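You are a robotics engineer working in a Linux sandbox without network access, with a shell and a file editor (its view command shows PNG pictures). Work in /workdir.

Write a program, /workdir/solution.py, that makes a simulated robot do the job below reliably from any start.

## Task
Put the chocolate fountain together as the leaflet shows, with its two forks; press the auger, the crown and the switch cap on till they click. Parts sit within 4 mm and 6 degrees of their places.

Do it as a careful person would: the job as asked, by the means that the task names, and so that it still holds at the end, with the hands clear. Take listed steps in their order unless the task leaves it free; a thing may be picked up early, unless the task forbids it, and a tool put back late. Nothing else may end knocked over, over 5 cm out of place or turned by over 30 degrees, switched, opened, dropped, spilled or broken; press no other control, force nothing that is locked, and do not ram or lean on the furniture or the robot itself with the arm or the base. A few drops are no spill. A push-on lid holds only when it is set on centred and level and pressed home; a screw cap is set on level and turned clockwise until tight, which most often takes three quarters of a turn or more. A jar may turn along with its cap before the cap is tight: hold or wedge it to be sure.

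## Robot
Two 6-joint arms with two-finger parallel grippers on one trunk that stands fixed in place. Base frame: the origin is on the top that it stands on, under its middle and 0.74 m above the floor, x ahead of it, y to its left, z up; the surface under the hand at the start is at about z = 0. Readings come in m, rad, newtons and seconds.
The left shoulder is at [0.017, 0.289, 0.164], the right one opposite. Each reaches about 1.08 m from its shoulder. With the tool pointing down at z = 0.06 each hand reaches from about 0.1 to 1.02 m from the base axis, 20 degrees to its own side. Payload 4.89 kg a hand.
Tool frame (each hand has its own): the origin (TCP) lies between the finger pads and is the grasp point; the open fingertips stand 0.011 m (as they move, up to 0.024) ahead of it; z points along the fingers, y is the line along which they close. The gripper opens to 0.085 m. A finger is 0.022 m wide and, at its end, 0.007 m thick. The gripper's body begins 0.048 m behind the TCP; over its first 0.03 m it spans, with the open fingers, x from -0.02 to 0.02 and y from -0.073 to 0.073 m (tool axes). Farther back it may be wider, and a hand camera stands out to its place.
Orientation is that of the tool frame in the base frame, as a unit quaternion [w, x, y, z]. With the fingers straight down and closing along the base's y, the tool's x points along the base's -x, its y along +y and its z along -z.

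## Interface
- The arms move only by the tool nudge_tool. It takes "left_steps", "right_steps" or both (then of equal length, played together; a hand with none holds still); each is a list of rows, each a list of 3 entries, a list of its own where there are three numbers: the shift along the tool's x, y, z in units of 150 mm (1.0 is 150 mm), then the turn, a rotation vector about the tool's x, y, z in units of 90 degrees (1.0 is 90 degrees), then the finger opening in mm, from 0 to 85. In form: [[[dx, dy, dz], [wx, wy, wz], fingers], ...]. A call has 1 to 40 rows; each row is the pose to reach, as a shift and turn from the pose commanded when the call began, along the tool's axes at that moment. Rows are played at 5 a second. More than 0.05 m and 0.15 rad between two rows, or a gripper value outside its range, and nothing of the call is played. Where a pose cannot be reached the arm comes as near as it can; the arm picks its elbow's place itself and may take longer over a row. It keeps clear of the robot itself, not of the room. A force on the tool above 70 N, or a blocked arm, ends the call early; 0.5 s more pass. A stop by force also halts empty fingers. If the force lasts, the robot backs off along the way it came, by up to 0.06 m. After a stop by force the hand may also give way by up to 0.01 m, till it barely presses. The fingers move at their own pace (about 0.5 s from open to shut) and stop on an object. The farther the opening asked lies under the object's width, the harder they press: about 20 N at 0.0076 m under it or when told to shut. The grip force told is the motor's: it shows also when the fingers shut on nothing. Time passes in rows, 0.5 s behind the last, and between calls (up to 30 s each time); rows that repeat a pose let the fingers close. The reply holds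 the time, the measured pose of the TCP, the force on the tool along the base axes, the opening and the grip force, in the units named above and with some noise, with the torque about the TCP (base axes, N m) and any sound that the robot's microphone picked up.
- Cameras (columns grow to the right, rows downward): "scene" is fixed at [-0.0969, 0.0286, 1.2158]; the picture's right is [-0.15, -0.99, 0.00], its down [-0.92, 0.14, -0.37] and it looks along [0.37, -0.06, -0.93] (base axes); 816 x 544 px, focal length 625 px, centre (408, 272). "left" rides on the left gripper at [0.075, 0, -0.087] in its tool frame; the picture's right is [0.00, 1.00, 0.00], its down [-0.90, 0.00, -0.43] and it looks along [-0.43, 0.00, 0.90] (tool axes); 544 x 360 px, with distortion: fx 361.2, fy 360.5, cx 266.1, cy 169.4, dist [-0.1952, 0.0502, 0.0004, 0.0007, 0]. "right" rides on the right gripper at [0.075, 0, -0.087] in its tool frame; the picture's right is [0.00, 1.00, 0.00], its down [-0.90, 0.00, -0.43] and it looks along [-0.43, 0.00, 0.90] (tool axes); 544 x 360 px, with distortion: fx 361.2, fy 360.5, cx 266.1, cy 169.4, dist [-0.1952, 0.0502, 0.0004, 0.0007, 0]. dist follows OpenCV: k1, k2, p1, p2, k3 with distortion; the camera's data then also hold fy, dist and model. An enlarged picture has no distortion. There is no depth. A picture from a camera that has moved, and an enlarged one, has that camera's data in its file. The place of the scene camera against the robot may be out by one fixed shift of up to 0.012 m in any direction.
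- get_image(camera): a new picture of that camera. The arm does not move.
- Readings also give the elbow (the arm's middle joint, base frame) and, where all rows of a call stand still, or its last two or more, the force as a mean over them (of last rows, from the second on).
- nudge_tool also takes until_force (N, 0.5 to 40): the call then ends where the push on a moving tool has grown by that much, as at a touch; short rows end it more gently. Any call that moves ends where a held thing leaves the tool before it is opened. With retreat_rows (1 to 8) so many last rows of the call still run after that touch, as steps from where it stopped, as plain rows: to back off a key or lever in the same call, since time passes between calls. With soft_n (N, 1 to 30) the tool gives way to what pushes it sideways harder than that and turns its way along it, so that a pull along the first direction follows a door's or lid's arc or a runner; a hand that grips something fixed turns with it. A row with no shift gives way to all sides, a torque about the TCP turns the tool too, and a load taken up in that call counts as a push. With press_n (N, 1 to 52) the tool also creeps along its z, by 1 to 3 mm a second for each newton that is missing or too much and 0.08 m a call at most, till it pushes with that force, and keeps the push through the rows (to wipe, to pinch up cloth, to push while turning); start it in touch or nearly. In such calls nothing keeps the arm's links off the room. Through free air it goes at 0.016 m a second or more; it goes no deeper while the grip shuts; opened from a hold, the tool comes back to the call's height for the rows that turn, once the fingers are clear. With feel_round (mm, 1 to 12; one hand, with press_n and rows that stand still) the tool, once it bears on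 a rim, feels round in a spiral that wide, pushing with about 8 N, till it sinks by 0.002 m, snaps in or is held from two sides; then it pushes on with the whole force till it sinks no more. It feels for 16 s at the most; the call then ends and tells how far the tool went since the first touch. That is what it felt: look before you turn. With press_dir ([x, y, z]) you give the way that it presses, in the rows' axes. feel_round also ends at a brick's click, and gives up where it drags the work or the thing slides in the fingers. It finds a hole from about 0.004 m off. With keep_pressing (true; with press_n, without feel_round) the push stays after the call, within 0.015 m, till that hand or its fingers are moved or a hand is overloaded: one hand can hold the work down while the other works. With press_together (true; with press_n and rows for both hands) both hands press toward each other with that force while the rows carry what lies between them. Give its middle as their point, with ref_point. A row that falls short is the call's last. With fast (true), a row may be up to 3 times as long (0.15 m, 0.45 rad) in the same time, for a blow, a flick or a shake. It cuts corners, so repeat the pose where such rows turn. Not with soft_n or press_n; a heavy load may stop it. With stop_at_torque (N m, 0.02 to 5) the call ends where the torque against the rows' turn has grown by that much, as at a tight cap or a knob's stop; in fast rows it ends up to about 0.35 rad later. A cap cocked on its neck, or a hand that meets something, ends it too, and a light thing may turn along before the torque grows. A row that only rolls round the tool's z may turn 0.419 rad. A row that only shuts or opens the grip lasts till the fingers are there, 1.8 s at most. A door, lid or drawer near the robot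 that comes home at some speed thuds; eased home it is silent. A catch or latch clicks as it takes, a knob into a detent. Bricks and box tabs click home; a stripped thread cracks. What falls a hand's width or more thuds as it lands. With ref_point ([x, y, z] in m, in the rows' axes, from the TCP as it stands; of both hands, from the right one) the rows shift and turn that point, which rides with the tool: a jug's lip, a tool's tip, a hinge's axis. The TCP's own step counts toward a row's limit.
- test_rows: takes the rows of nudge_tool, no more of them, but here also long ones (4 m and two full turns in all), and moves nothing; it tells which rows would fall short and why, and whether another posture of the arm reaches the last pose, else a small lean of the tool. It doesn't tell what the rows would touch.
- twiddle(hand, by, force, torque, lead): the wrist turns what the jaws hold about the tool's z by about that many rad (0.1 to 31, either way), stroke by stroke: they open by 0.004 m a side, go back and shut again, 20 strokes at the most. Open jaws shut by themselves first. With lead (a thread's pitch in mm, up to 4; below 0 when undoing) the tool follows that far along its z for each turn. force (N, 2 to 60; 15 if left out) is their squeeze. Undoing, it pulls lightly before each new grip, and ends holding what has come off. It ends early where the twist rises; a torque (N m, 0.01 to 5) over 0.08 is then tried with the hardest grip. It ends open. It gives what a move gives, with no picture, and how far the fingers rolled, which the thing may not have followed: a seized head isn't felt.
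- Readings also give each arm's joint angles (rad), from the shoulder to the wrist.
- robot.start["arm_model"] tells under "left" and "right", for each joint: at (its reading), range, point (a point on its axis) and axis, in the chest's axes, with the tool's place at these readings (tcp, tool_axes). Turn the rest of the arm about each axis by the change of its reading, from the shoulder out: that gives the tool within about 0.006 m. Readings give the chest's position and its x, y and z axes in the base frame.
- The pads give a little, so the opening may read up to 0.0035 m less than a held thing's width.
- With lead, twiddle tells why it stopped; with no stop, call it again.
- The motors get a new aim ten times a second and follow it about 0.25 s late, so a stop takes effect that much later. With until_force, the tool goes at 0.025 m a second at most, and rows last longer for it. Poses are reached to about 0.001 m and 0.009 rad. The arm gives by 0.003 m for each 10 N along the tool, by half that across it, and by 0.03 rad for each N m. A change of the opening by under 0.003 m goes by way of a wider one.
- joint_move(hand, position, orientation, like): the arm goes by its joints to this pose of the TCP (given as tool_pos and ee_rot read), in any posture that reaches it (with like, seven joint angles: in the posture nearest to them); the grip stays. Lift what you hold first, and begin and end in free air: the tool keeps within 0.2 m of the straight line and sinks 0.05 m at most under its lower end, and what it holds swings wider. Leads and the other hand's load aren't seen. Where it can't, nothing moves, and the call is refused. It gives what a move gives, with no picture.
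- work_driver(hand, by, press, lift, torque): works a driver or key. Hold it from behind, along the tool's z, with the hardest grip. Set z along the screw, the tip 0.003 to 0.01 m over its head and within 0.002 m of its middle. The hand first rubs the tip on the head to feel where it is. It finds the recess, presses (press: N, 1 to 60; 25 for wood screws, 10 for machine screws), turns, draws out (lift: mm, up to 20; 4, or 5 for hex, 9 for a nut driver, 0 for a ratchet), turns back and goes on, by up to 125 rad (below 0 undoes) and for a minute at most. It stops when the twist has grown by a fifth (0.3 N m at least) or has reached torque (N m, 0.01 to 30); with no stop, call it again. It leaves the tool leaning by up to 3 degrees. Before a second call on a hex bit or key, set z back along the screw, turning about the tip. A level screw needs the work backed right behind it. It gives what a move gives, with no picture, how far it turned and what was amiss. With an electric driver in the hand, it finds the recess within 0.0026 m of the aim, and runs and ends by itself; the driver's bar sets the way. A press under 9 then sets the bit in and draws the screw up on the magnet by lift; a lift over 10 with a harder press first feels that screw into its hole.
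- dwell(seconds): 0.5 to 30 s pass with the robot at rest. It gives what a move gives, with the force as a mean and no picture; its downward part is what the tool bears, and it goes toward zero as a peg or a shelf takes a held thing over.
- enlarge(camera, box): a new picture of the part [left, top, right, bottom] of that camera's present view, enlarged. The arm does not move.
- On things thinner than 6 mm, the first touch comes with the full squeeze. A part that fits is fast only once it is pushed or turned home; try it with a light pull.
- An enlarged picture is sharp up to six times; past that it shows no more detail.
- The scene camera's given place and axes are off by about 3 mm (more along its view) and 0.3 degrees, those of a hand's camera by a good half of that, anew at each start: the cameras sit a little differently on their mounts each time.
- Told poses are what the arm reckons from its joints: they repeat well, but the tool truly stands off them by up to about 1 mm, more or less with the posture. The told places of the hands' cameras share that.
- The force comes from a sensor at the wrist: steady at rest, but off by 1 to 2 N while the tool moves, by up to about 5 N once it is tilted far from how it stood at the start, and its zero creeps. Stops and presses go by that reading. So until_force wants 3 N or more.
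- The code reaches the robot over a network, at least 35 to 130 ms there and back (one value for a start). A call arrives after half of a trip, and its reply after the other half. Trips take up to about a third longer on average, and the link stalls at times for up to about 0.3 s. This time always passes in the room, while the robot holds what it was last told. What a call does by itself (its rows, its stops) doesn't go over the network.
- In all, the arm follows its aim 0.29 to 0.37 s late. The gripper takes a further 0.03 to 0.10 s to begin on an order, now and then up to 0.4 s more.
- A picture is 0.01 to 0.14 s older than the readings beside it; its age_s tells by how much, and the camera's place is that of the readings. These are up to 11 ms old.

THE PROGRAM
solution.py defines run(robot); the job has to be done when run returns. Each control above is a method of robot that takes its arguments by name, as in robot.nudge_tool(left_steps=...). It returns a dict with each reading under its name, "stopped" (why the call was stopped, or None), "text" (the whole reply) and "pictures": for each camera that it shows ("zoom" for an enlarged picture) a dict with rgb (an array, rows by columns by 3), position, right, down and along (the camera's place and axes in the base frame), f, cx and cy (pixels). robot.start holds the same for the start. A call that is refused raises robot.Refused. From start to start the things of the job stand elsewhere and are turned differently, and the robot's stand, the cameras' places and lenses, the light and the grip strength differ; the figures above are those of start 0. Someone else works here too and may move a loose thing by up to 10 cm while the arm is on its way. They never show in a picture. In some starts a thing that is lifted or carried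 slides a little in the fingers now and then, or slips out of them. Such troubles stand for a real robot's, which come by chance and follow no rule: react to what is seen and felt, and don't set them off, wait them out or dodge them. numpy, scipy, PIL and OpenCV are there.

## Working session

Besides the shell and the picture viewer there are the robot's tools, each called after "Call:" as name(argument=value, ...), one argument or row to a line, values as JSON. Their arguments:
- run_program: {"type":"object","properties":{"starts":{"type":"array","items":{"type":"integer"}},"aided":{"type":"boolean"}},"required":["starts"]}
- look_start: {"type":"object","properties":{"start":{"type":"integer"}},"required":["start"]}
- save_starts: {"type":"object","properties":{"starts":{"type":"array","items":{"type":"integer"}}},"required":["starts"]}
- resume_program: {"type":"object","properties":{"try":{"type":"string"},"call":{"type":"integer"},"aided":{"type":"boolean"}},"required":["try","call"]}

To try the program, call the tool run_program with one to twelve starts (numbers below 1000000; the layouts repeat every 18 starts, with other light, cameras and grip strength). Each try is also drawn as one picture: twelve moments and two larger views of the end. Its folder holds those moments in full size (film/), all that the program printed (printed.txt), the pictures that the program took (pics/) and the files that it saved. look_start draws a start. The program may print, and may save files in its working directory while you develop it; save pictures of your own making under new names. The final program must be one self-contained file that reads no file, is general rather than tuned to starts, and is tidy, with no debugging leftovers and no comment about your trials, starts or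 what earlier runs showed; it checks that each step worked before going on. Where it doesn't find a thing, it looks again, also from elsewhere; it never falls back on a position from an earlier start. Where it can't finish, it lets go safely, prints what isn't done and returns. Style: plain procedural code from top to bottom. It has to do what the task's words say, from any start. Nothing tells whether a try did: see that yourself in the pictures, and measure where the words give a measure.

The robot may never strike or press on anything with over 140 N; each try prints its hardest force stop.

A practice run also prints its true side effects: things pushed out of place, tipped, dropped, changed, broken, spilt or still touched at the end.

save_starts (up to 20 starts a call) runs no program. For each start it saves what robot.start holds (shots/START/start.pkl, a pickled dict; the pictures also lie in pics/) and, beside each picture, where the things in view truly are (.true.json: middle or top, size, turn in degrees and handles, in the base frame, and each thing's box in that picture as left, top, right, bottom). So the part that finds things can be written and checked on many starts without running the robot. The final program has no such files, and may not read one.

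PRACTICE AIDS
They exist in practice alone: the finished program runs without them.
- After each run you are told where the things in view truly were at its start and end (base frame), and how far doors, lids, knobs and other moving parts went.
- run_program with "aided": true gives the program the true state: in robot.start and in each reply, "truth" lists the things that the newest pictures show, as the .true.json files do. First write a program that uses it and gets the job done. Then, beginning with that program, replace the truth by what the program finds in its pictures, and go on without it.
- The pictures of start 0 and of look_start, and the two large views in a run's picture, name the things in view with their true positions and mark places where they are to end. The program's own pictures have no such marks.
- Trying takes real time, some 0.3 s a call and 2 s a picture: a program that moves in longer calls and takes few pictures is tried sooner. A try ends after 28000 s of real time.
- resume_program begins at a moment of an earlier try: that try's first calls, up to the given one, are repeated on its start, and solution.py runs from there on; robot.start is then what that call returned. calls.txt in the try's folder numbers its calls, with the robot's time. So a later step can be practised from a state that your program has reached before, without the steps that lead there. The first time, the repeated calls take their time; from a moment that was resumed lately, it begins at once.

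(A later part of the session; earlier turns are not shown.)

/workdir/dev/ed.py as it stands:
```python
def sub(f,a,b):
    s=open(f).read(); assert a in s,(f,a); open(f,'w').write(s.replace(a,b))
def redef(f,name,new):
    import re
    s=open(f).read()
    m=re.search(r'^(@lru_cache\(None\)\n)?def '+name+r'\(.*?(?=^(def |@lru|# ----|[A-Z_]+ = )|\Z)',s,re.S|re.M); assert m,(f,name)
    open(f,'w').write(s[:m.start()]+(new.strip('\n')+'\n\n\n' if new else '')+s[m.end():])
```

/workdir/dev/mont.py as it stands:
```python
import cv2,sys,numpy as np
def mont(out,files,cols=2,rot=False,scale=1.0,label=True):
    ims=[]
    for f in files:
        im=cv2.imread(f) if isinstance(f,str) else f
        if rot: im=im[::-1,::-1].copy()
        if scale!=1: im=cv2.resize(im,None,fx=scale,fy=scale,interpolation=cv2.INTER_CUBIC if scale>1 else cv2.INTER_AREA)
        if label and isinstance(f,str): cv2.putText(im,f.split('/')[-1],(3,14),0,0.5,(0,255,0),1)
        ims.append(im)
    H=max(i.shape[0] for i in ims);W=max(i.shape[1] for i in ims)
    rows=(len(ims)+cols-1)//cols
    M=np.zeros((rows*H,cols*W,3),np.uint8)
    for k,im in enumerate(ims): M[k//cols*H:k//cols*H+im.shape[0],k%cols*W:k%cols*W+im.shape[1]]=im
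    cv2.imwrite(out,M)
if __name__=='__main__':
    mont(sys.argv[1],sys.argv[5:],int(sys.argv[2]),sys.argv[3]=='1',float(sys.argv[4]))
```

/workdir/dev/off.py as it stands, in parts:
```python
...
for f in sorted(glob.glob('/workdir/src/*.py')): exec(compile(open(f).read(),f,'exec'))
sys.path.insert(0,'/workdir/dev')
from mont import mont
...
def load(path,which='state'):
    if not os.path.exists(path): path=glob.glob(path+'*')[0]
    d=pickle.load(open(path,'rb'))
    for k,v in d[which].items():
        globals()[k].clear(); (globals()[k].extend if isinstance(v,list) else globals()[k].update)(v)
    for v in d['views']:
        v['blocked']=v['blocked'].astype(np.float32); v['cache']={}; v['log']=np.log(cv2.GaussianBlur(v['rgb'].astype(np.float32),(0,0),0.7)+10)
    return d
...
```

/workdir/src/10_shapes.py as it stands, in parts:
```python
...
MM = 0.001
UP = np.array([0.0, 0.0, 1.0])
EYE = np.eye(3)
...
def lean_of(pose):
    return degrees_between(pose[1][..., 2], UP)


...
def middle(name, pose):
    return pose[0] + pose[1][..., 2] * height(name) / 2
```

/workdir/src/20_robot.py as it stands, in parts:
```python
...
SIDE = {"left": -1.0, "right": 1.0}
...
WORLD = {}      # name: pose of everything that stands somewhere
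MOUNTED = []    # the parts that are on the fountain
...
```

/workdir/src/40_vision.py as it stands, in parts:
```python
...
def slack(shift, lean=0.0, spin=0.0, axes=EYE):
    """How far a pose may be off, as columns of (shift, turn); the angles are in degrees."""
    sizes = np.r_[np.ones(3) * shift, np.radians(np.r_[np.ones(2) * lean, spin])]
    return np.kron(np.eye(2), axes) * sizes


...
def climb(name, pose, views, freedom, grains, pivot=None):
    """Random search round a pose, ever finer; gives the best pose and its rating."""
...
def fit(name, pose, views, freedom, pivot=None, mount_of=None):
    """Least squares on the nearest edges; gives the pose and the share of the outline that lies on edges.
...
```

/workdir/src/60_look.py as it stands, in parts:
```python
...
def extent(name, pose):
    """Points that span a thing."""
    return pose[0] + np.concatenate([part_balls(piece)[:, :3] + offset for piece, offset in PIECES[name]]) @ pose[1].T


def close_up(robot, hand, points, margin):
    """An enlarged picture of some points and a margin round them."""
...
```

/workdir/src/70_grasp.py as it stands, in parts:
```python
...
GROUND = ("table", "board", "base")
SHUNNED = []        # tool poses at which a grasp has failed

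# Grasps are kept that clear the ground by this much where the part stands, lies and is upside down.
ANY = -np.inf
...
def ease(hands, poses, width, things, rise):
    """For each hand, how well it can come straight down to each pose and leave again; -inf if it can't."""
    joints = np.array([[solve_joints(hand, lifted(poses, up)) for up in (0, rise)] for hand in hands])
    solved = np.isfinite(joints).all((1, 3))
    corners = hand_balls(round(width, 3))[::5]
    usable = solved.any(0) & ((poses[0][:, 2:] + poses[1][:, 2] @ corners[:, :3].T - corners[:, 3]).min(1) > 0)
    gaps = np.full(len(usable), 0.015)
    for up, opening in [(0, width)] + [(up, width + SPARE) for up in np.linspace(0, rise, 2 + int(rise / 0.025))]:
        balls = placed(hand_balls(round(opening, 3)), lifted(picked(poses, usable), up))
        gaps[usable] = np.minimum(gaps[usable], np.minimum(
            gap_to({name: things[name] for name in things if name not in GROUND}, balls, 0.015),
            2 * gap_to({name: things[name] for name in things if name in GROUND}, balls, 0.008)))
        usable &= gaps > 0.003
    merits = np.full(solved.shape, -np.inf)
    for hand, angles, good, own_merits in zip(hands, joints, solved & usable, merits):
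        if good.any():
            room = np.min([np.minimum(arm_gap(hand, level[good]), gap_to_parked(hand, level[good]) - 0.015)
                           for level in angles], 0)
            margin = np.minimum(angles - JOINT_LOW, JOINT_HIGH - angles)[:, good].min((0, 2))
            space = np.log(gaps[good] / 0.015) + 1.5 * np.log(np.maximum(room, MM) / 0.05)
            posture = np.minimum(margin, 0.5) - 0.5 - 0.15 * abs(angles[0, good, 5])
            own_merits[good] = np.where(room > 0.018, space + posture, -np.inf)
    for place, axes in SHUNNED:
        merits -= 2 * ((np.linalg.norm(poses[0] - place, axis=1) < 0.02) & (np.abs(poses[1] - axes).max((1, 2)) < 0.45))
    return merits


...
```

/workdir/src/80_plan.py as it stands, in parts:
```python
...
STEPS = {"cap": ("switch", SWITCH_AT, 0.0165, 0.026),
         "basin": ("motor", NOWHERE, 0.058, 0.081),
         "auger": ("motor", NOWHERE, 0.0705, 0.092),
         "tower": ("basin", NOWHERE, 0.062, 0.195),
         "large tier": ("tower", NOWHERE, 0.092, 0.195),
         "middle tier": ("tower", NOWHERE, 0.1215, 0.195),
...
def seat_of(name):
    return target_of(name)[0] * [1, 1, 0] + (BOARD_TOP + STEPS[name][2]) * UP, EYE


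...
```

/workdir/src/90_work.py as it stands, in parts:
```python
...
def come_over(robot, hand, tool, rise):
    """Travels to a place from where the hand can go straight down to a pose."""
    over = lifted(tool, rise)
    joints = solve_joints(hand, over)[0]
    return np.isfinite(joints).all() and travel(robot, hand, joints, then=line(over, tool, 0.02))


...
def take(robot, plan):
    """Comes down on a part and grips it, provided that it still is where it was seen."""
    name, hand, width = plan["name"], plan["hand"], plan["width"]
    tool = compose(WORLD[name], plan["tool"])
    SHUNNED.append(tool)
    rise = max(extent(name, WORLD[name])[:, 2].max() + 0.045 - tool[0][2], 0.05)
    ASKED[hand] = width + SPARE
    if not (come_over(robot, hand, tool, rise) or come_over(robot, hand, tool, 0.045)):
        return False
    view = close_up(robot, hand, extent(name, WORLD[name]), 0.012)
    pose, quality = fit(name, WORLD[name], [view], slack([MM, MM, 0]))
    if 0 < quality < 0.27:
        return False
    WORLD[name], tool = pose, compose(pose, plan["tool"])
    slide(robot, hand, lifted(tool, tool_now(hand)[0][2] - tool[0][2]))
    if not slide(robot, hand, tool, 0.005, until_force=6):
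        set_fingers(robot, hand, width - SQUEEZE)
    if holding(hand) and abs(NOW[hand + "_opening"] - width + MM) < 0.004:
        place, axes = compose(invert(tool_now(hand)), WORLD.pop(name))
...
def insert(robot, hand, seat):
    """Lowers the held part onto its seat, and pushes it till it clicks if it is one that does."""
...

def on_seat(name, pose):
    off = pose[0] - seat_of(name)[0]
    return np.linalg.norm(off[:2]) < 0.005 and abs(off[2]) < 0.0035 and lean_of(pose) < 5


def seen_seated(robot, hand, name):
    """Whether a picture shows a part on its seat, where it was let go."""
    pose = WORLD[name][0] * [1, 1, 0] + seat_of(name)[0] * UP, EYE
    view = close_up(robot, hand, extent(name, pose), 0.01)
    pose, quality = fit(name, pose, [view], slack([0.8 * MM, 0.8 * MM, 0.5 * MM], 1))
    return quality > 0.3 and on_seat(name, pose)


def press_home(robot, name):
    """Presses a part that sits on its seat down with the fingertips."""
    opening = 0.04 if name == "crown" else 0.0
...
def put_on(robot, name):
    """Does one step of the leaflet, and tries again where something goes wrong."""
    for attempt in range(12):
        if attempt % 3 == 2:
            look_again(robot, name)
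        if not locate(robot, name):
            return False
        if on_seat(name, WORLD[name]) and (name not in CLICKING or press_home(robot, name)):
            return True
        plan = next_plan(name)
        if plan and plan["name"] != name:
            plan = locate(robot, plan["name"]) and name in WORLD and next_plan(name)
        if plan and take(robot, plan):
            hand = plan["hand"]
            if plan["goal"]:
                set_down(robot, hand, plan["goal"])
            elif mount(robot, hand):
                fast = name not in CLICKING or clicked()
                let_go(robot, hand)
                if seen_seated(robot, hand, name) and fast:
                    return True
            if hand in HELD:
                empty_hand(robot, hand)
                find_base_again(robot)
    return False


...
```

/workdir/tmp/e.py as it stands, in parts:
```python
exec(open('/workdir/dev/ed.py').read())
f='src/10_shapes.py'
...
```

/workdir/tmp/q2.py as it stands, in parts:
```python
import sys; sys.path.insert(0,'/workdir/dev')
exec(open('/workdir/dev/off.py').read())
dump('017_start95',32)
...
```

View /workdir/tmp/a.png

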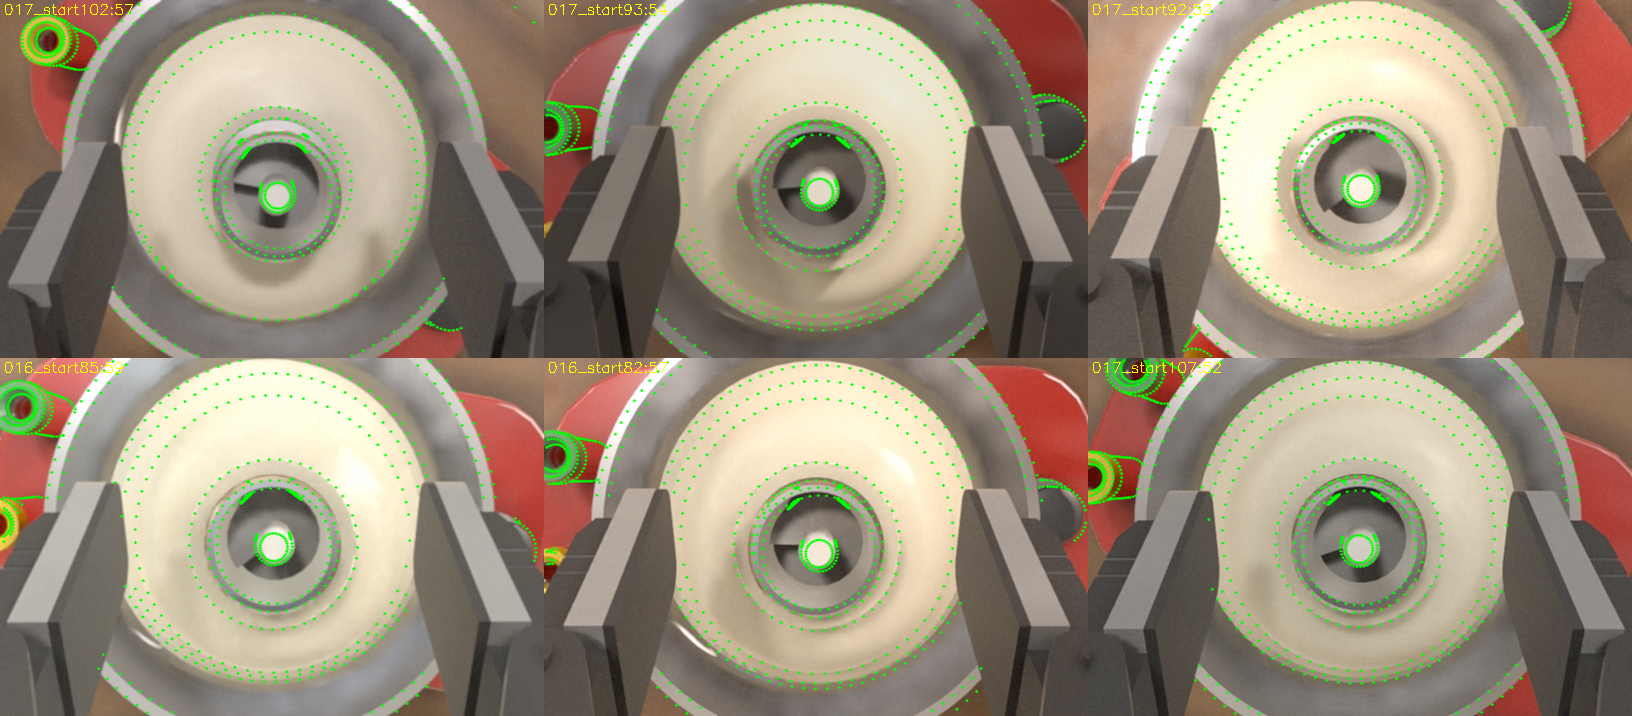

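```bash
cd /workdir && export OMP_NUM_THREADS=1 OPENBLAS_NUM_THREADS=1 && cp -r src dev/src_017 && cat > tmp/q3.py <<'EOF'
import sys; sys.path.insert(0,'/workdir/dev')
exec(open('/workdir/dev/off.py').read())
import re,collections
R=collections.defaultdict(list); A=collections.defaultdict(list)
def check(name,pose,view):
    searched = climb(name, pose, [view], slack([MM, MM, 0], 2), [2 * MM, MM, 0.5 * MM])[0]
    fits=[fit(name, s, [view], slack([0.8 * MM, 0.8 * MM, 0.5 * MM], 1)) for s in (pose,searched)]
    return fits
order=list(STEPS)
for f in sorted(glob.glob('/workdir/runs/01[67]_*/d*seen_seated*')):
    d=load(f); name=d['args'][1]; view=d['views'][0]
    pose = WORLD[name][0] * [1, 1, 0] + seat_of(name)[0] * UP, EYE
    fits=check(name,pose,view); b=max(fits,key=lambda x:x[1])
    R[name].append('%.2f/%.2f%s'%(fits[0][1],fits[1][1],'' if on_seat(name,b[0]) else '!'))
    k=order.index(name)
    if k+1<len(order):
        WORLD[name]=seat_of(name); MOUNTED.append(name); nxt=order[k+1]
        fits=check(nxt,seat_of(nxt),view); b=max(fits,key=lambda x:x[1])
        A[nxt].append('%.2f/%.2f%s'%(fits[0][1],fits[1][1],'' if on_seat(nxt,b[0]) else '!'))
for n in order: print(n,'there ',' '.join(sorted(R[n])[:12])); print(n,'absent',' '.join(sorted(A[n],key=lambda s:-max(float(s[:4]),float(s[5:9])))[:12]))
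EOF
python3 tmp/q3.py
```

```text
cap there  0.70/0.69 0.72/0.67 0.78/0.71 0.78/0.78 0.80/0.79 0.80/0.80 0.80/0.82 0.81/0.76 0.81/0.78 0.81/0.78 0.81/0.80 0.81/0.81
cap absent 
basin there  0.66/0.66 0.68/0.68 0.71/0.70 0.71/0.70 0.71/0.71 0.72/0.72 0.73/0.73 0.75/0.75 0.75/0.75 0.75/0.75 0.76/0.76 0.76/0.76
basin absent 0.00/0.00 0.00/0.00 0.00/0.00 0.00/0.00 0.00/0.00 0.00/0.00 0.00/0.00 0.00/0.00 0.00/0.00 0.00/0.00 0.00/0.00 0.00/0.00
auger there  0.66/0.69 0.67/0.71 0.68/0.68 0.69/0.74 0.70/0.70 0.70/0.74 0.71/0.71 0.71/0.76 0.71/0.76 0.72/0.72 0.72/0.72 0.72/0.76
auger absent 0.41/0.73 0.36/0.57 0.33/0.55 0.38/0.52 0.44/0.52 0.36/0.51 0.49/0.41 0.48/0.49 0.45/0.48 0.44/0.45 0.39/0.43 0.31/0.43
tower there  0.66/0.66 0.67/0.67 0.69/0.69 0.70/0.70 0.70/0.70 0.71/0.71 0.71/0.71 0.71/0.71 0.71/0.71 0.72/0.72 0.72/0.72 0.72/0.73
tower absent 0.14/0.26 0.20/0.21 0.17/0.21 0.17/0.20 0.17/0.19 0.14/0.19! 0.15/0.18 0.14/0.18! 0.16/0.18 0.17/0.16 0.15/0.17 0.15/0.17
large tier there  0.67/0.67 0.69/0.70 0.70/0.69 0.70/0.70 0.70/0.70 0.70/0.72 0.70/0.72 0.72/0.69 0.72/0.72 0.73/0.71 0.73/0.72 0.73/0.73
large tier absent 0.24/0.29 0.21/0.26! 0.24/0.25 0.24/0.22 0.23/0.24 0.24/0.23 0.24/0.22 0.24/0.20 0.21/0.23 0.23/0.21 0.20/0.23 0.23/0.23
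middle tier there  0.30/0.30 0.39/0.25 0.41/0.42 0.43/0.30 0.45/0.31 0.45/0.44 0.45/0.48 0.46/0.46 0.46/0.48 0.48/0.48 0.48/0.48 0.50/0.50
middle tier absent 0.27/0.27 0.22/0.26! 0.23/0.26 0.19/0.25 0.16/0.25 0.08/0.25! 0.19/0.24 0.16/0.24 0.19/0.23 0.14/0.23! 0.16/0.23! 0.19/0.22
small tier there  0.30/0.28 0.32/0.26 0.35/0.30 0.36/0.27 0.36/0.28 0.38/0.28 0.38/0.32 0.38/0.36 0.40/0.35 0.41/0.29 0.41/0.31 0.41/0.34
small tier absent 0.09/0.24 0.22/0.23 0.11/0.23 0.23/0.20 0.22/0.23 0.18/0.22 0.17/0.22 0.22/0.18 0.21/0.21 0.16/0.21 0.10/0.21 0.09/0.21
crown there  0.64/0.64 0.68/0.65 0.68/0.67 0.69/0.69 0.70/0.70 0.70/0.70 0.71/0.70 0.71/0.71 0.72/0.71 0.72/0.72 0.72/0.72 0.72/0.72
crown absent 0.27/0.22 0.26/0.25 0.21/0.26 0.23/0.26 0.25/0.22 0.25/0.23 0.24/0.24 0.18/0.24 0.24/0.19 0.22/0.24 0.23/0.24 0.24/0.23
green fork there  0.22/0.67! 0.25/0.68 0.25/0.76 0.26/0.74 0.27/0.72 0.31/0.69! 0.36/0.69! 0.46/0.77 0.65/0.65 0.66/0.63 0.67/0.67 0.71/0.73
green fork absent 0.00/0.50! 0.00/0.47 0.19/0.42 0.15/0.31 0.17/0.31 0.00/0.00 0.00/0.00 0.00/0.00 0.00/0.00 0.00/0.00 0.00/0.00 0.00/0.00
yellow fork there  0.32/0.76 0.49/0.69 0.51/0.67 0.51/0.70 0.65/0.65 0.65/0.65 0.66/0.64 0.66/0.64 0.66/0.66 0.68/0.65 0.68/0.68 0.68/0.69
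yellow fork absent 0.29/0.41 0.25/0.40 0.26/0.38 0.26/0.38 0.25/0.37 0.27/0.36 0.21/0.36 0.25/0.35 0.26/0.35 0.20/0.32 0.18/0.29 0.10/0.28!
```

```bash
cd /workdir && grep -n "green fork" runs/017_start103/log.txt | grep -v find_parts | cut -c1-220; grep -n "examine.*green fork" runs/017_start96/log.txt runs/017_start99/log.txt runs/016_start88/log.txt | cut -c1-220; cat src/50_find.py
```

```text
113: 416  728  examine #80 left green fork True mid [ 379.5 -330.3   74.7] t1.4: r0.52 q0.80 t1, r0.52 q0.82 t1, r0.52 q0.80 t1, r0.53 q0.80 t1 
114: 416  728  next_plan #81 green fork: green fork left 3.4 tilt 0 goal None 
115: 423  742   check_grip #82 True grip [ -1.3  -0.6 119.7] ty0.8 tx0.2 green fork q0.79 d[-0.3 -0.8 -0. ] | green fork q0.67 d[-1.   2.2 -0.1] 
116: 424  744  take #83 green fork True open 12.1/12.0 F42 green fork q0.69 d[ 0.4 -0.7  0. ] | green fork q0.79 d[-0.3 -0.8 -0. ] | green fork q0.67 d[-1.   2.2 -0.1] 
117: 427  747  check_grip #84 True grip [ -1.2  -0.8 119.6] ty0.8 tx0.2 green fork q0.71 d[-0.2 -0.1  0.2] | green fork q0.68 d[-0.8  0.7 -0.1] | green fork q0.48 d[-1.3  2.8 -0.2] 
121: 435  762  seen_seated #86 green fork False green fork q0.25 d[-0.  -0.7  0.1] 
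122: 441  771  examine #87 left green fork True mid [ 311.  -170.7   89.8] t2.8: r0.42 q0.67 t3 
123: 441  771  next_plan #88 green fork: green fork left 3.4 tilt 0 goal None 
124: 448  785   check_grip #89 True grip [  1.2  -0.5 119.3] ty-0.3 tx-0.1 green fork q0.67 d[-1.1  0.6 -0. ] | green fork q0.73 d[-0.4  0.6 -0.1] 
125: 449  788  take #90 green fork True open 12.1/12.0 F42 green fork q0.51 d[ 0.1 -0.1  0. ] | green fork q0.67 d[-1.1  0.6 -0. ] | green fork q0.73 d[-0.4  0.6 -0.1] 
126: 452  789  check_grip #91 True grip [  2.6   0.3 119.6] ty-1.0 tx-0.4 green fork q0.68 d[-0.3  1.6 -0.2] | green fork q0.68 d[ 0.3  0.5 -0.1] | green fork q0.48 d[-1.6  2.6 -0.2] 
130: 460  804  seen_seated #93 green fork False green fork q0.27 d[0.8 0.3 0. ] 
133: 498  848  examine #95 left green fork True mid [ 310.9 -167.9   89.2] t2.5: r0.52 q0.82 t3, r0.25 q0.43 t9 
134: 498  848 put_on  ===== green fork True (12s)
runs/017_start96/log.txt:113: 388  685  examine #72 left green fork True mid [ 378.7 -329.8   74.7] t1.6: r0.49 q0.82 t2, r0.49 q0.82 t2, r0.49 q0.82 t2, r0.07 q0.29 t1 
runs/017_start96/log.txt:122: 413  728  examine #79 left green fork True mid [ 309.9 -167.9   89.7] t2.2: r0.55 q0.77 t2, r0.04 q0.22 t2 
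runs/017_start99/log.txt:95: 331  622  examine #65 left green fork True mid [ 378.  -229.4   74.7] t1.4: r0.53 q0.77 t1, r0.53 q0.77 t1, r0.53 q0.78 t1 
runs/017_start99/log.txt:104: 358  667  examine #72 left green fork True mid [306.9 -67.8  90. ] t1.8: r0.42 q0.76 t2 
runs/016_start88/log.txt:95: 322  599  examine #65 left green fork True mid [ 380.  -229.9   74.7] t1.6: r0.56 q0.76 t2, r0.56 q0.75 t2, r0.53 q0.70 t1, r0.56 q0.76 t2 
runs/016_start88/log.txt:104: 349  644  examine #72 left green fork True mid [308.6 -68.1  90.5] t2.6: r0.36 q0.73 t3 
# ---------------------------------------------------------------------------
# Finding things
# ---------------------------------------------------------------------------

# The parts in the order of search, with the rating from which an upright one is believed.
SURE = {"basin": 0.5, "large tier": 0.55, "middle tier": 0.55, "small tier": 0.55, "green fork": 0.3,
        "yellow fork": 0.3, "auger": 0.36, "tower": 0.36, "crown": 0.52, "cap": 0.45}
LEADS = {}      # name: rated poses where it may be


def axes_at(lean, count):
    bearings = np.arange(count) * 2 * np.pi / count
    lean = np.radians(lean)
    return np.c_[np.sin(lean) * np.cos(bearings), np.sin(lean) * np.sin(bearings), np.full(count, np.cos(lean))]


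@lru_cache(None)
def steady_leans(name):
    """The leans at which a part rests on level ground, in degrees."""
    corners = PROFILES[PIECES[name][0][0]][:, :2] / MM
    hull = cv2.convexHull(np.float32(np.r_[corners, corners * [-1, 1]]))[:, 0]
    sides = np.roll(hull, -1, 0) - hull
    side = max((side for side in sides if side[1] > 5), key=np.linalg.norm)
    return 0, round(np.degrees(np.arctan2(side[1], side[0]))), 180


def resting_ways(name):
    """The ways in which a part may stand or lie, as (lean in degrees, bearings to try), the upright ones first."""
    lying = steady_leans(name)[1]
    if height(name) > 0.1:
        return [(0, 1)], [(lying, 32)] + [(180, 1)] * (name == "tower")
    if radius(name) > 0.03:
        return [(0, 1), (13, 6)], [(30, 10), (lying, 10), (160, 6), (180, 1)]
    return [(0, 1)], [(30, 8), (55, 10), (lying, 14), (118, 12), (150, 8), (180, 1)]


def past_edge(points):
    """How far points are outside the board's edge; negative over the board."""
    return (abs((points - WORLD["board"][0]) @ WORLD["board"][1])[..., :2] - BOARD_HALF).max(-1)


def likelihood(name, pose):
    """A weight on a pose's rating: things mostly stand upright, and lean oddly only at the board's edge."""
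    odd = np.abs(lean_of(pose) - np.array(steady_leans(name))).min() > 8
    at_edge = abs(past_edge(middle(name, pose))) < half_size(name) + 0.01
    return 1.0 if lean_of(pose) < 8 else 0.93 if not odd else 0.85 if at_edge else 0.75


def resting_height(name, lean):
    """How high a part's middle is over what it rests on."""
    r, z = PROFILES[PIECES[name][0][0]][:, :2].T
    return np.max(r * np.sin(np.radians(lean)) - (z - height(name) / 2) * np.cos(np.radians(lean)))


def resting_poses(name, spots, axis):
    """Poses of a part with this axis that rests on the table or the board, its middle over the spots."""
    level = BOARD_TOP * (past_edge(spots) < 0) + resting_height(name, degrees_between(axis, UP))
    return (spots * [1, 1, 0] + level[:, None] * UP - axis * height(name) / 2,
            np.broadcast_to(frame_along(axis), (len(spots), 3, 3)))


def rested(name, pose):
    """The pose at the steady lean that it nearly has, and on the table or the board if it nearly touches."""
    axis, centre = pose[1][:, 2], middle(name, pose)
    for lean in steady_leans(name):
        levels = resting_height(name, lean) + np.array([0, BOARD_TOP])
        level = levels[np.argmin(abs(centre[2] - levels))]
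        if abs(degrees_between(axis, UP) - lean) < (3 if height(name) > 0.1 else 6) and abs(centre[2] - level) < 0.006:
            if "fork" not in name:
                axis = unit(axis * [1, 1, 0]) * np.sin(np.radians(lean)) + np.cos(np.radians(lean)) * UP
            return centre * [1, 1, 0] + level * UP - axis * height(name) / 2, frame_along(axis)
    sunk = gap_to({ground: WORLD[ground] for ground in ("table", "board")}, placed(part_balls(name), pose))[0]
    return pose[0] - np.clip(sunk + MM, -0.004, 0) * UP, pose[1]


def coloured(name, points, views, size):
    """Whether the pictures show the part's colour within some size of these points."""
    votes, looks = np.zeros((2, len(points)))
    for view in views:
        columns, rows, depths = project(view, points)
        seen = in_sight(view, columns, rows, depths)
        if seen.any():
            span = 1 + 2 * int(min(size * view["f"] / np.median(depths[seen]), 60))
            spread = cv2.dilate(cv2.blur(colour_map(view, COLOURS[name]), (3, 3)), np.ones((span, span), np.uint8))
            votes, looks = votes + seen * sample(spread, columns, rows), looks + seen
    return votes > 0.55 * looks + 0.01


def wood_round(name, points, views):
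    """Whether the pictures show bare wood all round a part with its middle at these points, from 0 to 1."""
    ring = np.float32(points[:, None] + axes_at(90, 12) * (half_size(name) + 0.022))
    votes, looks = np.full((2, len(points)), 0.5)
    for view in views:
        columns, rows, depths = project(view, ring)
        seen = in_sight(view, columns, rows, depths)
        votes, looks = votes + (seen * sample(colour_map(view, "wood"), columns, rows)).sum(1), looks + seen.sum(1)
    return np.minimum(votes / looks / 0.85, 1) ** 2


def best_apart(name, poses, ratings, count, per_place):
    """The best few poses that differ from one another, with no more than some at any one place."""
    chosen, centres = [], pivot_of(name, poses)
    for k in np.argsort(-ratings):
        apart = np.linalg.norm(centres[chosen] - centres[k], axis=1)
        turned = np.abs(poses[1][chosen] - poses[1][k]).max((1, 2))
        if np.all((apart > 0.012) | (turned > 0.5)) and np.sum(apart < 0.04) < per_place:
            chosen.append(k)
        if len(chosen) == count:
            break
    return [picked(poses, k) for k in chosen]


def candidates(name, spots, ways, views):
    """Rated poses of a part whose middle is over one of the spots, the best first."""
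    others = world_without(name, "table", "board", holder_of(name))
    tries, weights = [], []
    for lean, count in ways:
        centres = middle(name, resting_poses(name, spots, axes_at(lean, 1)[0]))
        centres = centres[coloured(name, centres, views, 0.5 * radius(name))]
        for other, pose in others.items():
            centres = centres[distance_to(other, pose, centres) > 0.004]
        on_wood = wood_round(name, centres, views)
        centres, on_wood = centres[on_wood > 0.5], on_wood[on_wood > 0.5]
        for axis in axes_at(lean, count):
            tries.append(resting_poses(name, centres, axis))
            weights.append(on_wood)
    poses, weights = joined(*tries), np.concatenate(weights)
    if len(weights) > 5000:
        better = np.argsort(-weights * rate(name, poses, views, 3 * MM, every=3))[:5000]
        poses, weights = picked(poses, better), weights[better]
    found = []
    for pose in best_apart(name, poses, weights * rate(name, poses, views, 3 * MM), 3 + 2 * len(ways), 1 + len(ways)):
        level = abs(pose[1][2, 2]) > 0.999
        freedom = slack([3 * MM, 3 * MM, 1.5 * MM]) if level else slack(3 * MM, 3 if height(name) > 0.1 else 8, 4)
        pose, rating = climb(name, pose, views, freedom, [3 * MM, 1.5 * MM, 1 * MM])
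        if gap_to(others, placed(part_balls(name), pose))[0] > -0.006:
            found.append((rating * likelihood(name, pose) * wood_round(name, middle(name, pose)[None], views)[0], pose))
    return sorted(found, key=lambda entry: -entry[0])


def find_flat(name, spots, yaws, views):
    """Finds a thing that can only be shifted and turned on the level."""
    poses = np.repeat(spots, len(yaws), 0), np.tile(yawed(yaws), (len(spots), 1, 1))
    tries = best_apart(name, poses, rate(name, poses, views, 6 * MM, every=2), 4, 4)
    return max((climb(name, pose, views, slack([5 * MM, 5 * MM, 0], spin=1.5), [3 * MM, 1.5 * MM]) for pose in tries),
               key=lambda entry: entry[1])


def find_board(views):
    """The board is the oblong of redder wood under the base."""
    spots = near_spots(WORLD["base"][0], 0.05, 0.002)
    axes = WORLD["base"][1]
    edges = straight_outline("board")
    points, outward = edges[:, :3] @ axes.T, np.cross(UP, edges[:, 3:6]) @ axes.T
    steps, looks = np.zeros((2, len(spots)))
    for view in views:
        hue = np.where(colour_map(view, "wood") > 0.5, view["log"] @ np.float32([-0.7, 1, -0.3]), np.nan)
        for span in (0.003, 0.007):
            inner, outer = (project(view, np.float32(spots[:, None] + points + way * outward)) for way in (-span, span))
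            step = sample(hue, *outer[:2]) - sample(hue, *inner[:2])
            seen = in_sight(view, *inner) & in_sight(view, *outer) & np.isfinite(step)
            steps, looks = steps + np.where(seen, np.clip(step, -0.05, 0.05), 0).sum(1), looks + seen.sum(1)
    return spots[np.argmax(steps / (looks + 1))], axes


def find_room(views):
    """Finds the base, the leaflet, the two walls and the board."""
    spots = grid(np.arange(0.1, 0.6, 0.006), np.arange(-0.35, 0.35, 0.006), BOARD_TOP)
    spots = spots[coloured("motor", spots + 0.058 * UP, views, 0.02)]
    if not len(spots):
        return False
    hub = find_flat("motor", spots, np.zeros(1), views)[0][0]
    WORLD["base"], rating = find_flat("base", hub[None], np.arange(0, 360, 2.0), views)
    spots = grid(np.arange(0.1, 0.35, 0.008), np.arange(-0.25, 0.25, 0.016)) + hub * [1, 1, 0]
    WORLD["leaflet"] = find_flat("leaflet", spots, np.arange(-8, 9, 2.0), views)[0]
    views = unexplained(views, {name: WORLD[name] for name in ("base", "leaflet")})
    for name, spots in (("back wall", grid(WORLD["leaflet"][0][0] + np.arange(0.16, 0.35, 0.004), hub[1:2])),
                        ("side wall", grid(hub[:1], np.arange(0.48, 0.85, 0.004)))):
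        WORLD[name] = find_flat(name, spots, np.arange(-4, 5, 2.0), views)[0]
    WORLD["board"] = find_board(views)
    return rating > 0.2


def search(name, views, ways, spots=None):
    """Rated poses of a part in what the known things leave of the pictures."""
    spots = grid(np.arange(-0.1, 0.8, 0.005), np.arange(-0.7, 0.72, 0.005)) if spots is None else spots
    return candidates(name, spots, ways, unexplained(views, world_without(name, holder_of(name))))


def note(name, pose):
    """Records where a part rests; a fork that stands does so in its holder."""
    WORLD[name] = rested(name, pose)
    if "fork" in name and lean_of(pose) < 8 and distance_to("base", WORLD["base"], pose[0]) > 0.012:
        WORLD[holder_of(name)] = middle(name, pose) * [1, 1, 0] + BOARD_TOP * UP, EYE


def find_parts(names, views):
    """Finds the parts that stand upright, then those that don't."""
    for name in names:
        WORLD.pop(name, None)
    for name in names:
        LEADS[name] = search(name, views, resting_ways(name)[0])
        if LEADS[name] and LEADS[name][0][0] > SURE[name]:
            note(name, LEADS[name][0][1])
    for name in names:
        if name not in WORLD:
            LEADS[name] = search(name, views, sum(resting_ways(name), []))
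            if LEADS[name]:
                note(name, LEADS[name][0][1])
```

```bash
cd /workdir && cat > solution.py <<'EOF'
def run(robot):
    r = robot.get_image(camera="scene")
    for t in r["truth"] if isinstance(r["truth"], list) else r["truth"].get("things", r["truth"]):
        print({k: t[k] for k in t if k in ("name", "centre", "tilt", "yaw", "top")} if isinstance(t, dict) else t)
EOF
tail -3 runs/017_start103/calls.txt | cut -c1-200; sed -n 436,438p runs/017_start103/calls.txt | cut -c1-200; tail -2 runs/017_start97/calls.txt | cut -c1-200
```

```text
525 892.2 s enlarge
526 892.4 s test_rows
527 895.0 s nudge_tool
436 764.5 s test_rows
437 766.8 s nudge_tool
438 766.8 s enlarge
335 616.1 s test_rows
336 619.7 s nudge_tool
```

Call:
resume_program(
  try="017_start103",
  call=438,
  aided=true,
)

```text
start 103: the program ran to its end; ended at 767 s after 1 calls; force stops 0; side effects: none; picture: runs/018_start103/film.png
truly, at the start (base frame, m): fountain basin middle [0.222, 0.206, 0.032], turned -130.0 degrees; fountain tower middle [0.501, 0.224, 0.08], turned -113.0 degrees; large tier middle [0.267, -0.356, 0.031], turned -42.0 degrees; middle tier middle [0.476, 0.036, 0.031], turned -100.0 degrees; small tier middle [0.443, -0.22, 0.031], turned -90.0 degrees; dipping fork middle [0.379, -0.33, 0.075], turned -90.0 degrees; dipping fork middle [0.43, -0.39, 0.075], turned -90.0 degrees; auger middle [0.468, -0.305, 0.078], turned -90.0 degrees; fountain crown middle [0.465, -0.098, 0.027], turned 12.0 degrees; switch cap middle [0.42, -0.339, 0.024], turned 75.0 degrees; fountain base middle [0.333, -0.06, 0.056], turned -90.0 degrees; walnut board middle [0.353, -0.06, 0.033], turned -90.0 degrees; fountain leaflet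 middle [0.642, -0.044, 0.133], turned -89.0 degrees
truly, at the end (base frame, m): fountain basin middle [0.333, -0.06, 0.09], turned -131.0 degrees; fountain tower middle [0.333, -0.059, 0.142], turned -113.0 degrees; large tier middle [0.333, -0.059, 0.123], turned -42.0 degrees; middle tier middle [0.333, -0.059, 0.153], turned -100.0 degrees; small tier middle [0.334, -0.059, 0.181], turned -86.0 degrees; dipping fork middle [0.31, -0.168, 0.089], turned -90.0 degrees; dipping fork middle [0.43, -0.39, 0.075], turned -90.0 degrees; auger middle [0.333, -0.06, 0.148], turned -40.0 degrees; fountain crown middle [0.333, -0.059, 0.211], turned 11.0 degrees; switch cap middle [0.333, 0.046, 0.04], turned 171.0 degrees; fountain base middle [0.333, -0.06, 0.056], turned -90.0 degrees; walnut board middle [0.353, -0.06, 0.033], turned -90.0 degrees; fountain leaflet middle [0.642, -0.044, 0.133], turned -89.0 degrees
{'name': 'fountain basin', 'centre': [0.333, -0.06, 0.09], 'yaw': -131.0, 'tilt': 0}
{'name': 'fountain tower', 'centre': [0.333, -0.059, 0.142], 'yaw': -113.0, 'tilt': 0}
{'name': 'large tier', 'centre': [0.333, -0.059, 0.123], 'yaw': -42.0, 'tilt': 0}
{'name': 'middle tier', 'centre': [0.333, -0.059, 0.153], 'yaw': -100.0, 'tilt': 0}
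{'name': 'small tier', 'centre': [0.334, -0.059, 0.181], 'yaw': -86.0, 'tilt': 0}
{'name': 'dipping fork', 'centre': [0.31, -0.168, 0.089], 'yaw': -90.0, 'tilt': 2}
{'name': 'dipping fork', 'centre': [0.43, -0.39, 0.075], 'yaw': -90.0, 'tilt': 1}
{'name': 'auger', 'centre': [0.333, -0.06, 0.148], 'yaw': -40.0, 'tilt': 0}
{'name': 'fountain crown', 'centre': [0.333, -0.059, 0.211], 'yaw': 11.0, 'tilt': 0}
{'name': 'switch cap', 'centre': [0.333, 0.046, 0.04], 'yaw': 171.0, 'tilt': 0}
{'name': 'fountain base', 'centre': [0.333, -0.06, 0.056], 'yaw': -90.0, 'tilt': 0}
{'name': 'walnut board', 'centre': [0.353, -0.06, 0.033], 'yaw': -90.0, 'tilt': 0}
{'name': 'fountain leaflet', 'centre': [0.642, -0.044, 0.133], 'yaw': -89.0, 'tilt': 0}
```

```bash
cd /workdir && head -3 solution.py && diff -rq src dev/src_017; ls runs | tail -3
```

```text
def run(robot):
    r = robot.get_image(camera="scene")
    for t in r["truth"] if isinstance(r["truth"], list) else r["truth"].get("things", r["truth"]):
017_start97
017_start99
018_start103
```

```bash
cd /workdir && export OMP_NUM_THREADS=1 OPENBLAS_NUM_THREADS=1 && cat > tmp/e1.py <<'EOF'
exec(open('/workdir/dev/ed.py').read())
G='/workdir/src/70_grasp.py'; W='/workdir/src/90_work.py'
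sub(G,'''SHUNNED = []        # tool poses at which a grasp has failed
''','''SHUNNED = []        # tool poses at which a grasp has failed
NO_WAY = {hand: [] for hand in SIDE}    # places to which each hand has found no way
''')
sub(G,'''            own_merits[good] = np.where(room > 0.018, space + posture, -np.inf)
''','''            barred = sum(np.linalg.norm(poses[0][good] - place, axis=1) < 0.1 for place in NO_WAY[hand])
            own_merits[good] = np.where(room > 0.018, space + posture - barred, -np.inf)
''')
sub(W,'''    if not (come_over(robot, hand, tool, rise) or come_over(robot, hand, tool, 0.045)):
        return False
''','''    if not (come_over(robot, hand, tool, rise) or come_over(robot, hand, tool, 0.045)):
        NO_WAY[hand].append(tool[0])
        return False
''')
redef(W,'on_seat','''
def on_seat(name, pose):
    off = middle(name, pose) - middle(name, seat_of(name))
    return np.linalg.norm(off[:2]) < 0.005 and abs(off[2]) < 0.0035 and lean_of(pose) < 5
''')
redef(W,'seen_seated','''
def seen_seated(robot, hand, name):
    """Whether a picture shows a part on its seat, where it was let go; a fork may lean a little in its sleeve."""
    pose = WORLD[name][0] * [1, 1, 0] + seat_of(name)[0] * UP, EYE
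    view = close_up(robot, hand, extent(name, pose), 0.01)
    if "fork" in name:
        pose = climb(name, pose, [view], slack([MM, MM, 0], 2), [2 * MM, MM, 0.5 * MM], pose[0])[0]
    pose, quality = fit(name, pose, [view], slack([0.8 * MM, 0.8 * MM, 0.5 * MM], 1))
    return quality > (0.55 if "fork" in name else 0.27) and on_seat(name, pose)
''')
sub(W,'for attempt in range(12):','for attempt in range(18):')
EOF
python3 tmp/e1.py && cat > tmp/q3.py <<'EOF'
import sys; sys.path.insert(0,'/workdir/dev')
exec(open('/workdir/dev/off.py').read())
import re,collections
R=collections.defaultdict(list); A=collections.defaultdict(list)
def check(name,pose,view):
    pose = climb(name, pose, [view], slack([MM, MM, 0], 2), [2 * MM, MM, 0.5 * MM],pose[0])[0]
    p,q=fit(name, pose, [view], slack([0.8 * MM, 0.8 * MM, 0.5 * MM], 1))
    return '%.2f(%.1f,%.1f)%s'%(q,np.linalg.norm((middle(name,p)-middle(name,seat_of(name)))[:2])*1000,lean_of(p),'' if on_seat(name,p) else '!')
order=list(STEPS)
for f in sorted(glob.glob('/workdir/runs/01[4567]_*/d*seen_seated*fork*')):
    d=load(f); name=d['args'][1]; view=d['views'][0]
    pose = WORLD[name][0] * [1, 1, 0] + seat_of(name)[0] * UP, EYE
    R[name].append(check(name,pose,view))
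    if name=='green fork':
        WORLD[name]=seat_of(name); MOUNTED.append(name); nxt='yellow fork'
        A[nxt].append(check(nxt,seat_of(nxt),view))
for n in order[-2:]: print(n,'there ',' '.join(sorted(R[n]))); print(n,'absent',' '.join(sorted(A[n])[::-1][:8]))
EOF
python3 tmp/q3.py; sed -n 1,167p src/10_shapes.py
```

```text
green fork there  0.64(0.9,0.3) 0.65(0.8,0.4) 0.67(0.7,0.3) 0.70(3.4,4.8) 0.71(0.2,1.6) 0.71(1.2,0.4) 0.72(1.1,0.4) 0.72(2.0,0.7) 0.72(2.5,2.1) 0.72(2.8,2.0) 0.73(0.2,0.7) 0.73(0.2,0.8) 0.73(0.5,0.4) 0.73(0.7,1.2) 0.73(1.6,0.9) 0.73(2.2,1.2) 0.74(2.5,1.4) 0.75(0.3,1.0) 0.75(0.7,2.2) 0.75(1.2,2.3) 0.75(1.9,1.4) 0.75(3.2,1.9) 0.76(0.9,0.7) 0.76(1.3,0.1) 0.76(2.3,1.3) 0.77(0.8,1.4) 0.77(1.6,0.6) 0.77(1.7,1.7) 0.77(2.2,1.5) 0.78(0.9,0.5) 0.78(1.1,2.1) 0.78(1.9,2.0) 0.79(2.7,1.5)
green fork absent 
yellow fork there  0.64(0.9,0.4) 0.65(0.5,0.8) 0.65(1.7,0.3) 0.66(0.9,0.1) 0.66(1.3,0.2) 0.66(1.7,0.5) 0.66(2.1,0.7) 0.67(1.3,0.2) 0.68(1.5,0.3) 0.68(1.8,0.4) 0.69(3.1,2.0) 0.70(1.2,0.5) 0.70(2.4,2.1) 0.70(3.8,1.5) 0.71(0.7,0.3) 0.71(1.0,0.1) 0.71(1.2,0.7) 0.71(1.5,1.4) 0.71(1.9,0.3) 0.71(2.3,3.7) 0.71(4.4,3.2) 0.72(0.7,1.4) 0.72(0.9,0.4) 0.72(0.9,0.5) 0.72(1.3,2.0) 0.72(1.7,0.5) 0.73(1.7,1.4) 0.73(2.1,0.7) 0.73(2.4,1.7) 0.73(2.5,1.7) 0.75(2.6,1.9) 0.76(0.8,0.5)
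yellow fork absent 0.45(2.9,3.5) 0.39(3.0,2.2) 0.39(2.8,3.3) 0.39(2.5,1.9) 0.39(2.0,1.8) 0.35(3.3,3.8) 0.35(2.4,2.5) 0.34(2.4,2.6)
"""Puts the chocolate fountain together in the leaflet's order.

The hand cameras find every part by fitting its known outline to the edges in
the pictures.  A collision model of the arms and of what was found picks the
hand, the grasp and the way.  Each part is looked at again before it is taken,
while it is held and after it is let go.
"""
from functools import lru_cache
from itertools import islice

import cv2
import numpy as np
from scipy.spatial.transform import Rotation

MM = 0.001
UP = np.array([0.0, 0.0, 1.0])
EYE = np.eye(3)
RANDOM = np.random.default_rng(1)


# ---------------------------------------------------------------------------
# Shapes
# ---------------------------------------------------------------------------

def profile(*corners):
    """Cross-section of a round thing: corners as (radius mm, height mm, how well that rim shows).

    The last is negative for a rounded rim, which shows only where it is the thing's contour."""
    return np.array(corners, float) * [MM, MM, 1.0]


def tier_profile(skirt, collar, bore):
    shoulder = collar + 0.6 * (skirt - collar)
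    return profile((skirt - 3, 0, 0.3), (skirt, 0.3, 1), (skirt - 0.16 * (skirt - collar), 6.8, 0), (shoulder, 12.6, 0),
                   (collar + 0.3 * (skirt - collar), 16.3, 0), (collar, 18.3, 0.4), (collar, 32, 0.6),
                   (bore, 32, 1), (bore, 13, 1), (collar + 2, 13, 0), (shoulder - 1, 10, 0))


def box(low, high):
    """A convex body is a list of planes (normal, offset)."""
    return np.c_[np.r_[EYE, -EYE], np.r_[high, -np.array(low)]]


def slab(circles, top):
    """A flat body round some circles (x, y, radius) in mm, and round their mirror images."""
    x, y, r = np.array(circles).T * MM
    return np.array([(np.cos(a), np.sin(a), 0, (abs(np.cos(a)) * x + np.sin(a) * y + r).max())
                     for a in np.arange(16) * np.pi / 8] + [(0, 0, 1, top), (0, 0, -1, 0.01)])


PROFILES = {
    "cap": profile((0, 10, 0), (3.4, 10, 0), (3.4, 0, 0.6), (13, 0, 1), (13, 14.7, -1), (12.3, 16, -1),
                   (11, 16.6, -1), (0, 17, 0)),
    "basin": profile((12.35, 0, 0.5), (62, 0, 0), (71, 7, 0.3), (80.6, 34, 1), (76.3, 34, 0.7), (68, 7, 0), (62, 4, 0),
                     (26.2, 4, 0), (26.2, 27.8, 0.7), (22.8, 27.5, 0.5), (22.8, 4, 0), (12.35, 4, 1)),
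    "auger": profile((0, 11, 0), (4.4, 11, 0), (4.4, 0, 0.3), (11.2, 0, -1), (11.4, 101, 0), (4, 102, 0),
                     (4, 122.6, -1), (2.9, 124.6, 2), (0, 124.6, 0)),
    "tower": profile((12.3, 0, 0.5), (22.25, 0, 0.5), (22.25, 42, 1), (19.75, 42, 0), (19.75, 72, 1), (17.25, 72, 0),
                     (17.25, 100, 1), (14.75, 100, 0), (14.75, 129, 0), (14, 130, 1.5), (12.3, 130, 2)),
    "large tier": tier_profile(57.5, 24.1, 20.1),
    "middle tier": tier_profile(47.5, 21.7, 17.6),
    "small tier": tier_profile(37.5, 19.2, 15.1),
    "crown": profile((15.1, 0, 0.5), (18.7, 0, 0.4), (18.7, 11, 0.4), (25, 23, 1), (21.9, 23, 0.5), (15.9, 11, 0.5),
                     (6, 11, 1.5), (6, 8, 0.3), (15.1, 8, 0)),
    "fork": profile((0, 0, 0), (1.5, 0, 0), (1.5, 41, 0), (4.2, 42, -1), (4.4, 60, 0), (6, 80, 0), (6, 116, -2),
                    (5.5, 118, -2), (4.3, 119.2, -2), (0, 119.4, 0)),
    "holder": profile((0, 0, 0), (12.7, 0, 1), (12.7, 50, 1), (7, 50, 1), (5.5, 48, 0), (5.5, 1, 0), (0, 1, 0)),
    "motor": profile((0, 13, 0), (62, 13, 0.01), (63.3, 45, 0.15), (52, 58, 0.15), (11.8, 57.8, 2), (11.8, 67.6, 2),
                     (10.3, 69.5, 0), (4, 69.5, 1), (4, 79.4, 2), (3, 81, 0), (0, 81, 0)),
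    "switch": profile((0, 13, 0), (16.1, 13, 0.3), (16.1, 15.8, 2), (3, 15.8, 0), (3, 24.8, 1), (2, 25.8, 0),
                      (0, 25.8, 0)),
    "sleeve": profile((5.5, 13, 0), (9.5, 13, 0.01), (9.5, 53, 0), (10.5, 53, 1), (10.5, 63.3, 1.5), (7.6, 63.4, 1),
                      (5.5, 60, 1)),
    "mast": profile((0, 0, 0), (52, 0, 0), (52, 95, 0), (0, 95, 0)),
}
SWITCH_AT = np.array([0.0, 0.1057, 0.0])
SLEEVE_AT = {"green fork": np.array([-0.024, -0.1077, 0.0]), "yellow fork": np.array([0.024, -0.1077, 0.0])}
NOWHERE = np.zeros(3)

# The round pieces of each thing, with their offsets in its frame.
PIECES = {name: [(name, NOWHERE)] for name in PROFILES}
PIECES["base"] = [("motor", NOWHERE), ("switch", SWITCH_AT)] + [("sleeve", at) for at in SLEEVE_AT.values()]
for colour in ("green", "yellow"):
    PIECES[colour + " fork"] = PIECES["fork"]
    PIECES[colour + " holder"] = PIECES["holder"]

BOARD_HALF = np.array([0.16, 0.37])
BOARD_TOP = 0.015
LEAFLET_HALF, LEAFLET_DEPTH, LEAFLET_HEIGHT = 0.21, 0.148, 0.263
BODIES = {
    "table": [np.array([[0, 0, 1, 0.0]])],
    "back wall": [np.array([[-1, 0, 0, 0.0]])],
    "side wall": [np.array([[0, -1, 0, 0.0]])],
    "board": [box([*-BOARD_HALF, -0.1], [*BOARD_HALF, BOARD_TOP])],
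    "base": [slab([(12, -75, 58), (35, 98, 35)], 0.013)],
    "leaflet": [np.r_[box([0, -LEAFLET_HALF, -0.1], [0.2, LEAFLET_HALF, LEAFLET_HEIGHT + 0.003]),
                      [[-0.871, 0, 0.491, 0.003]]]],
    "mast": [box([-0.12, -0.032, 0.085], [0.072, 0.032, 0.12]),
             np.array([[0.974, 0, 0.226, 0.046], [-0.974, 0, -0.226, -0.004], [0, 1, 0, 0.021], [0, -1, 0, 0.021],
                       [0, 0, -1, -0.1]])],
}


def holder_of(name):
    return name.replace("fork", "holder")


def height(name):
    return PROFILES[PIECES[name][0][0]][:, 1].max()


def radius(name):
    return PROFILES[PIECES[name][0][0]][:, 0].max()


def half_size(name):
    return max(radius(name), height(name) / 2)


def unit(vectors):
    return vectors / np.maximum(np.linalg.norm(vectors, axis=-1, keepdims=True), 1e-12)


def grid(xs, ys, z=0.0):
    return np.stack(np.broadcast_arrays(xs[:, None], ys, z), -1).reshape(-1, 3)


def near_spots(centre, reach, step):
    offsets = np.arange(-reach, reach + step / 2, step)
    return grid(offsets, offsets) + centre * [1, 1, 0]


def turn(vector):
    return Rotation.from_rotvec(vector).as_matrix()


def yawed(degrees):
    return turn(np.multiply.outer(np.radians(degrees), UP))


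def frame_along(axis):
    """The least turn that brings the vertical onto an axis."""
    pivot = np.cross(UP, axis) + [1e-9, 0, 0]
    return turn(unit(pivot) * np.arccos(np.clip(axis[..., 2:], -1, 1)))


def degrees_between(one, other):
    return np.degrees(np.arccos(np.clip(np.sum(one * other, -1), -1, 1)))


def lean_of(pose):
    return degrees_between(pose[1][..., 2], UP)


def compose(outer, inner):
    """Poses are (place, rotation matrix); the outer one may be a batch."""
    return outer[0] + outer[1] @ inner[0], outer[1] @ inner[1]


def invert(pose):
    return -pose[1].T @ pose[0], pose[1].T


def middle(name, pose):
    return pose[0] + pose[1][..., 2] * height(name) / 2
```

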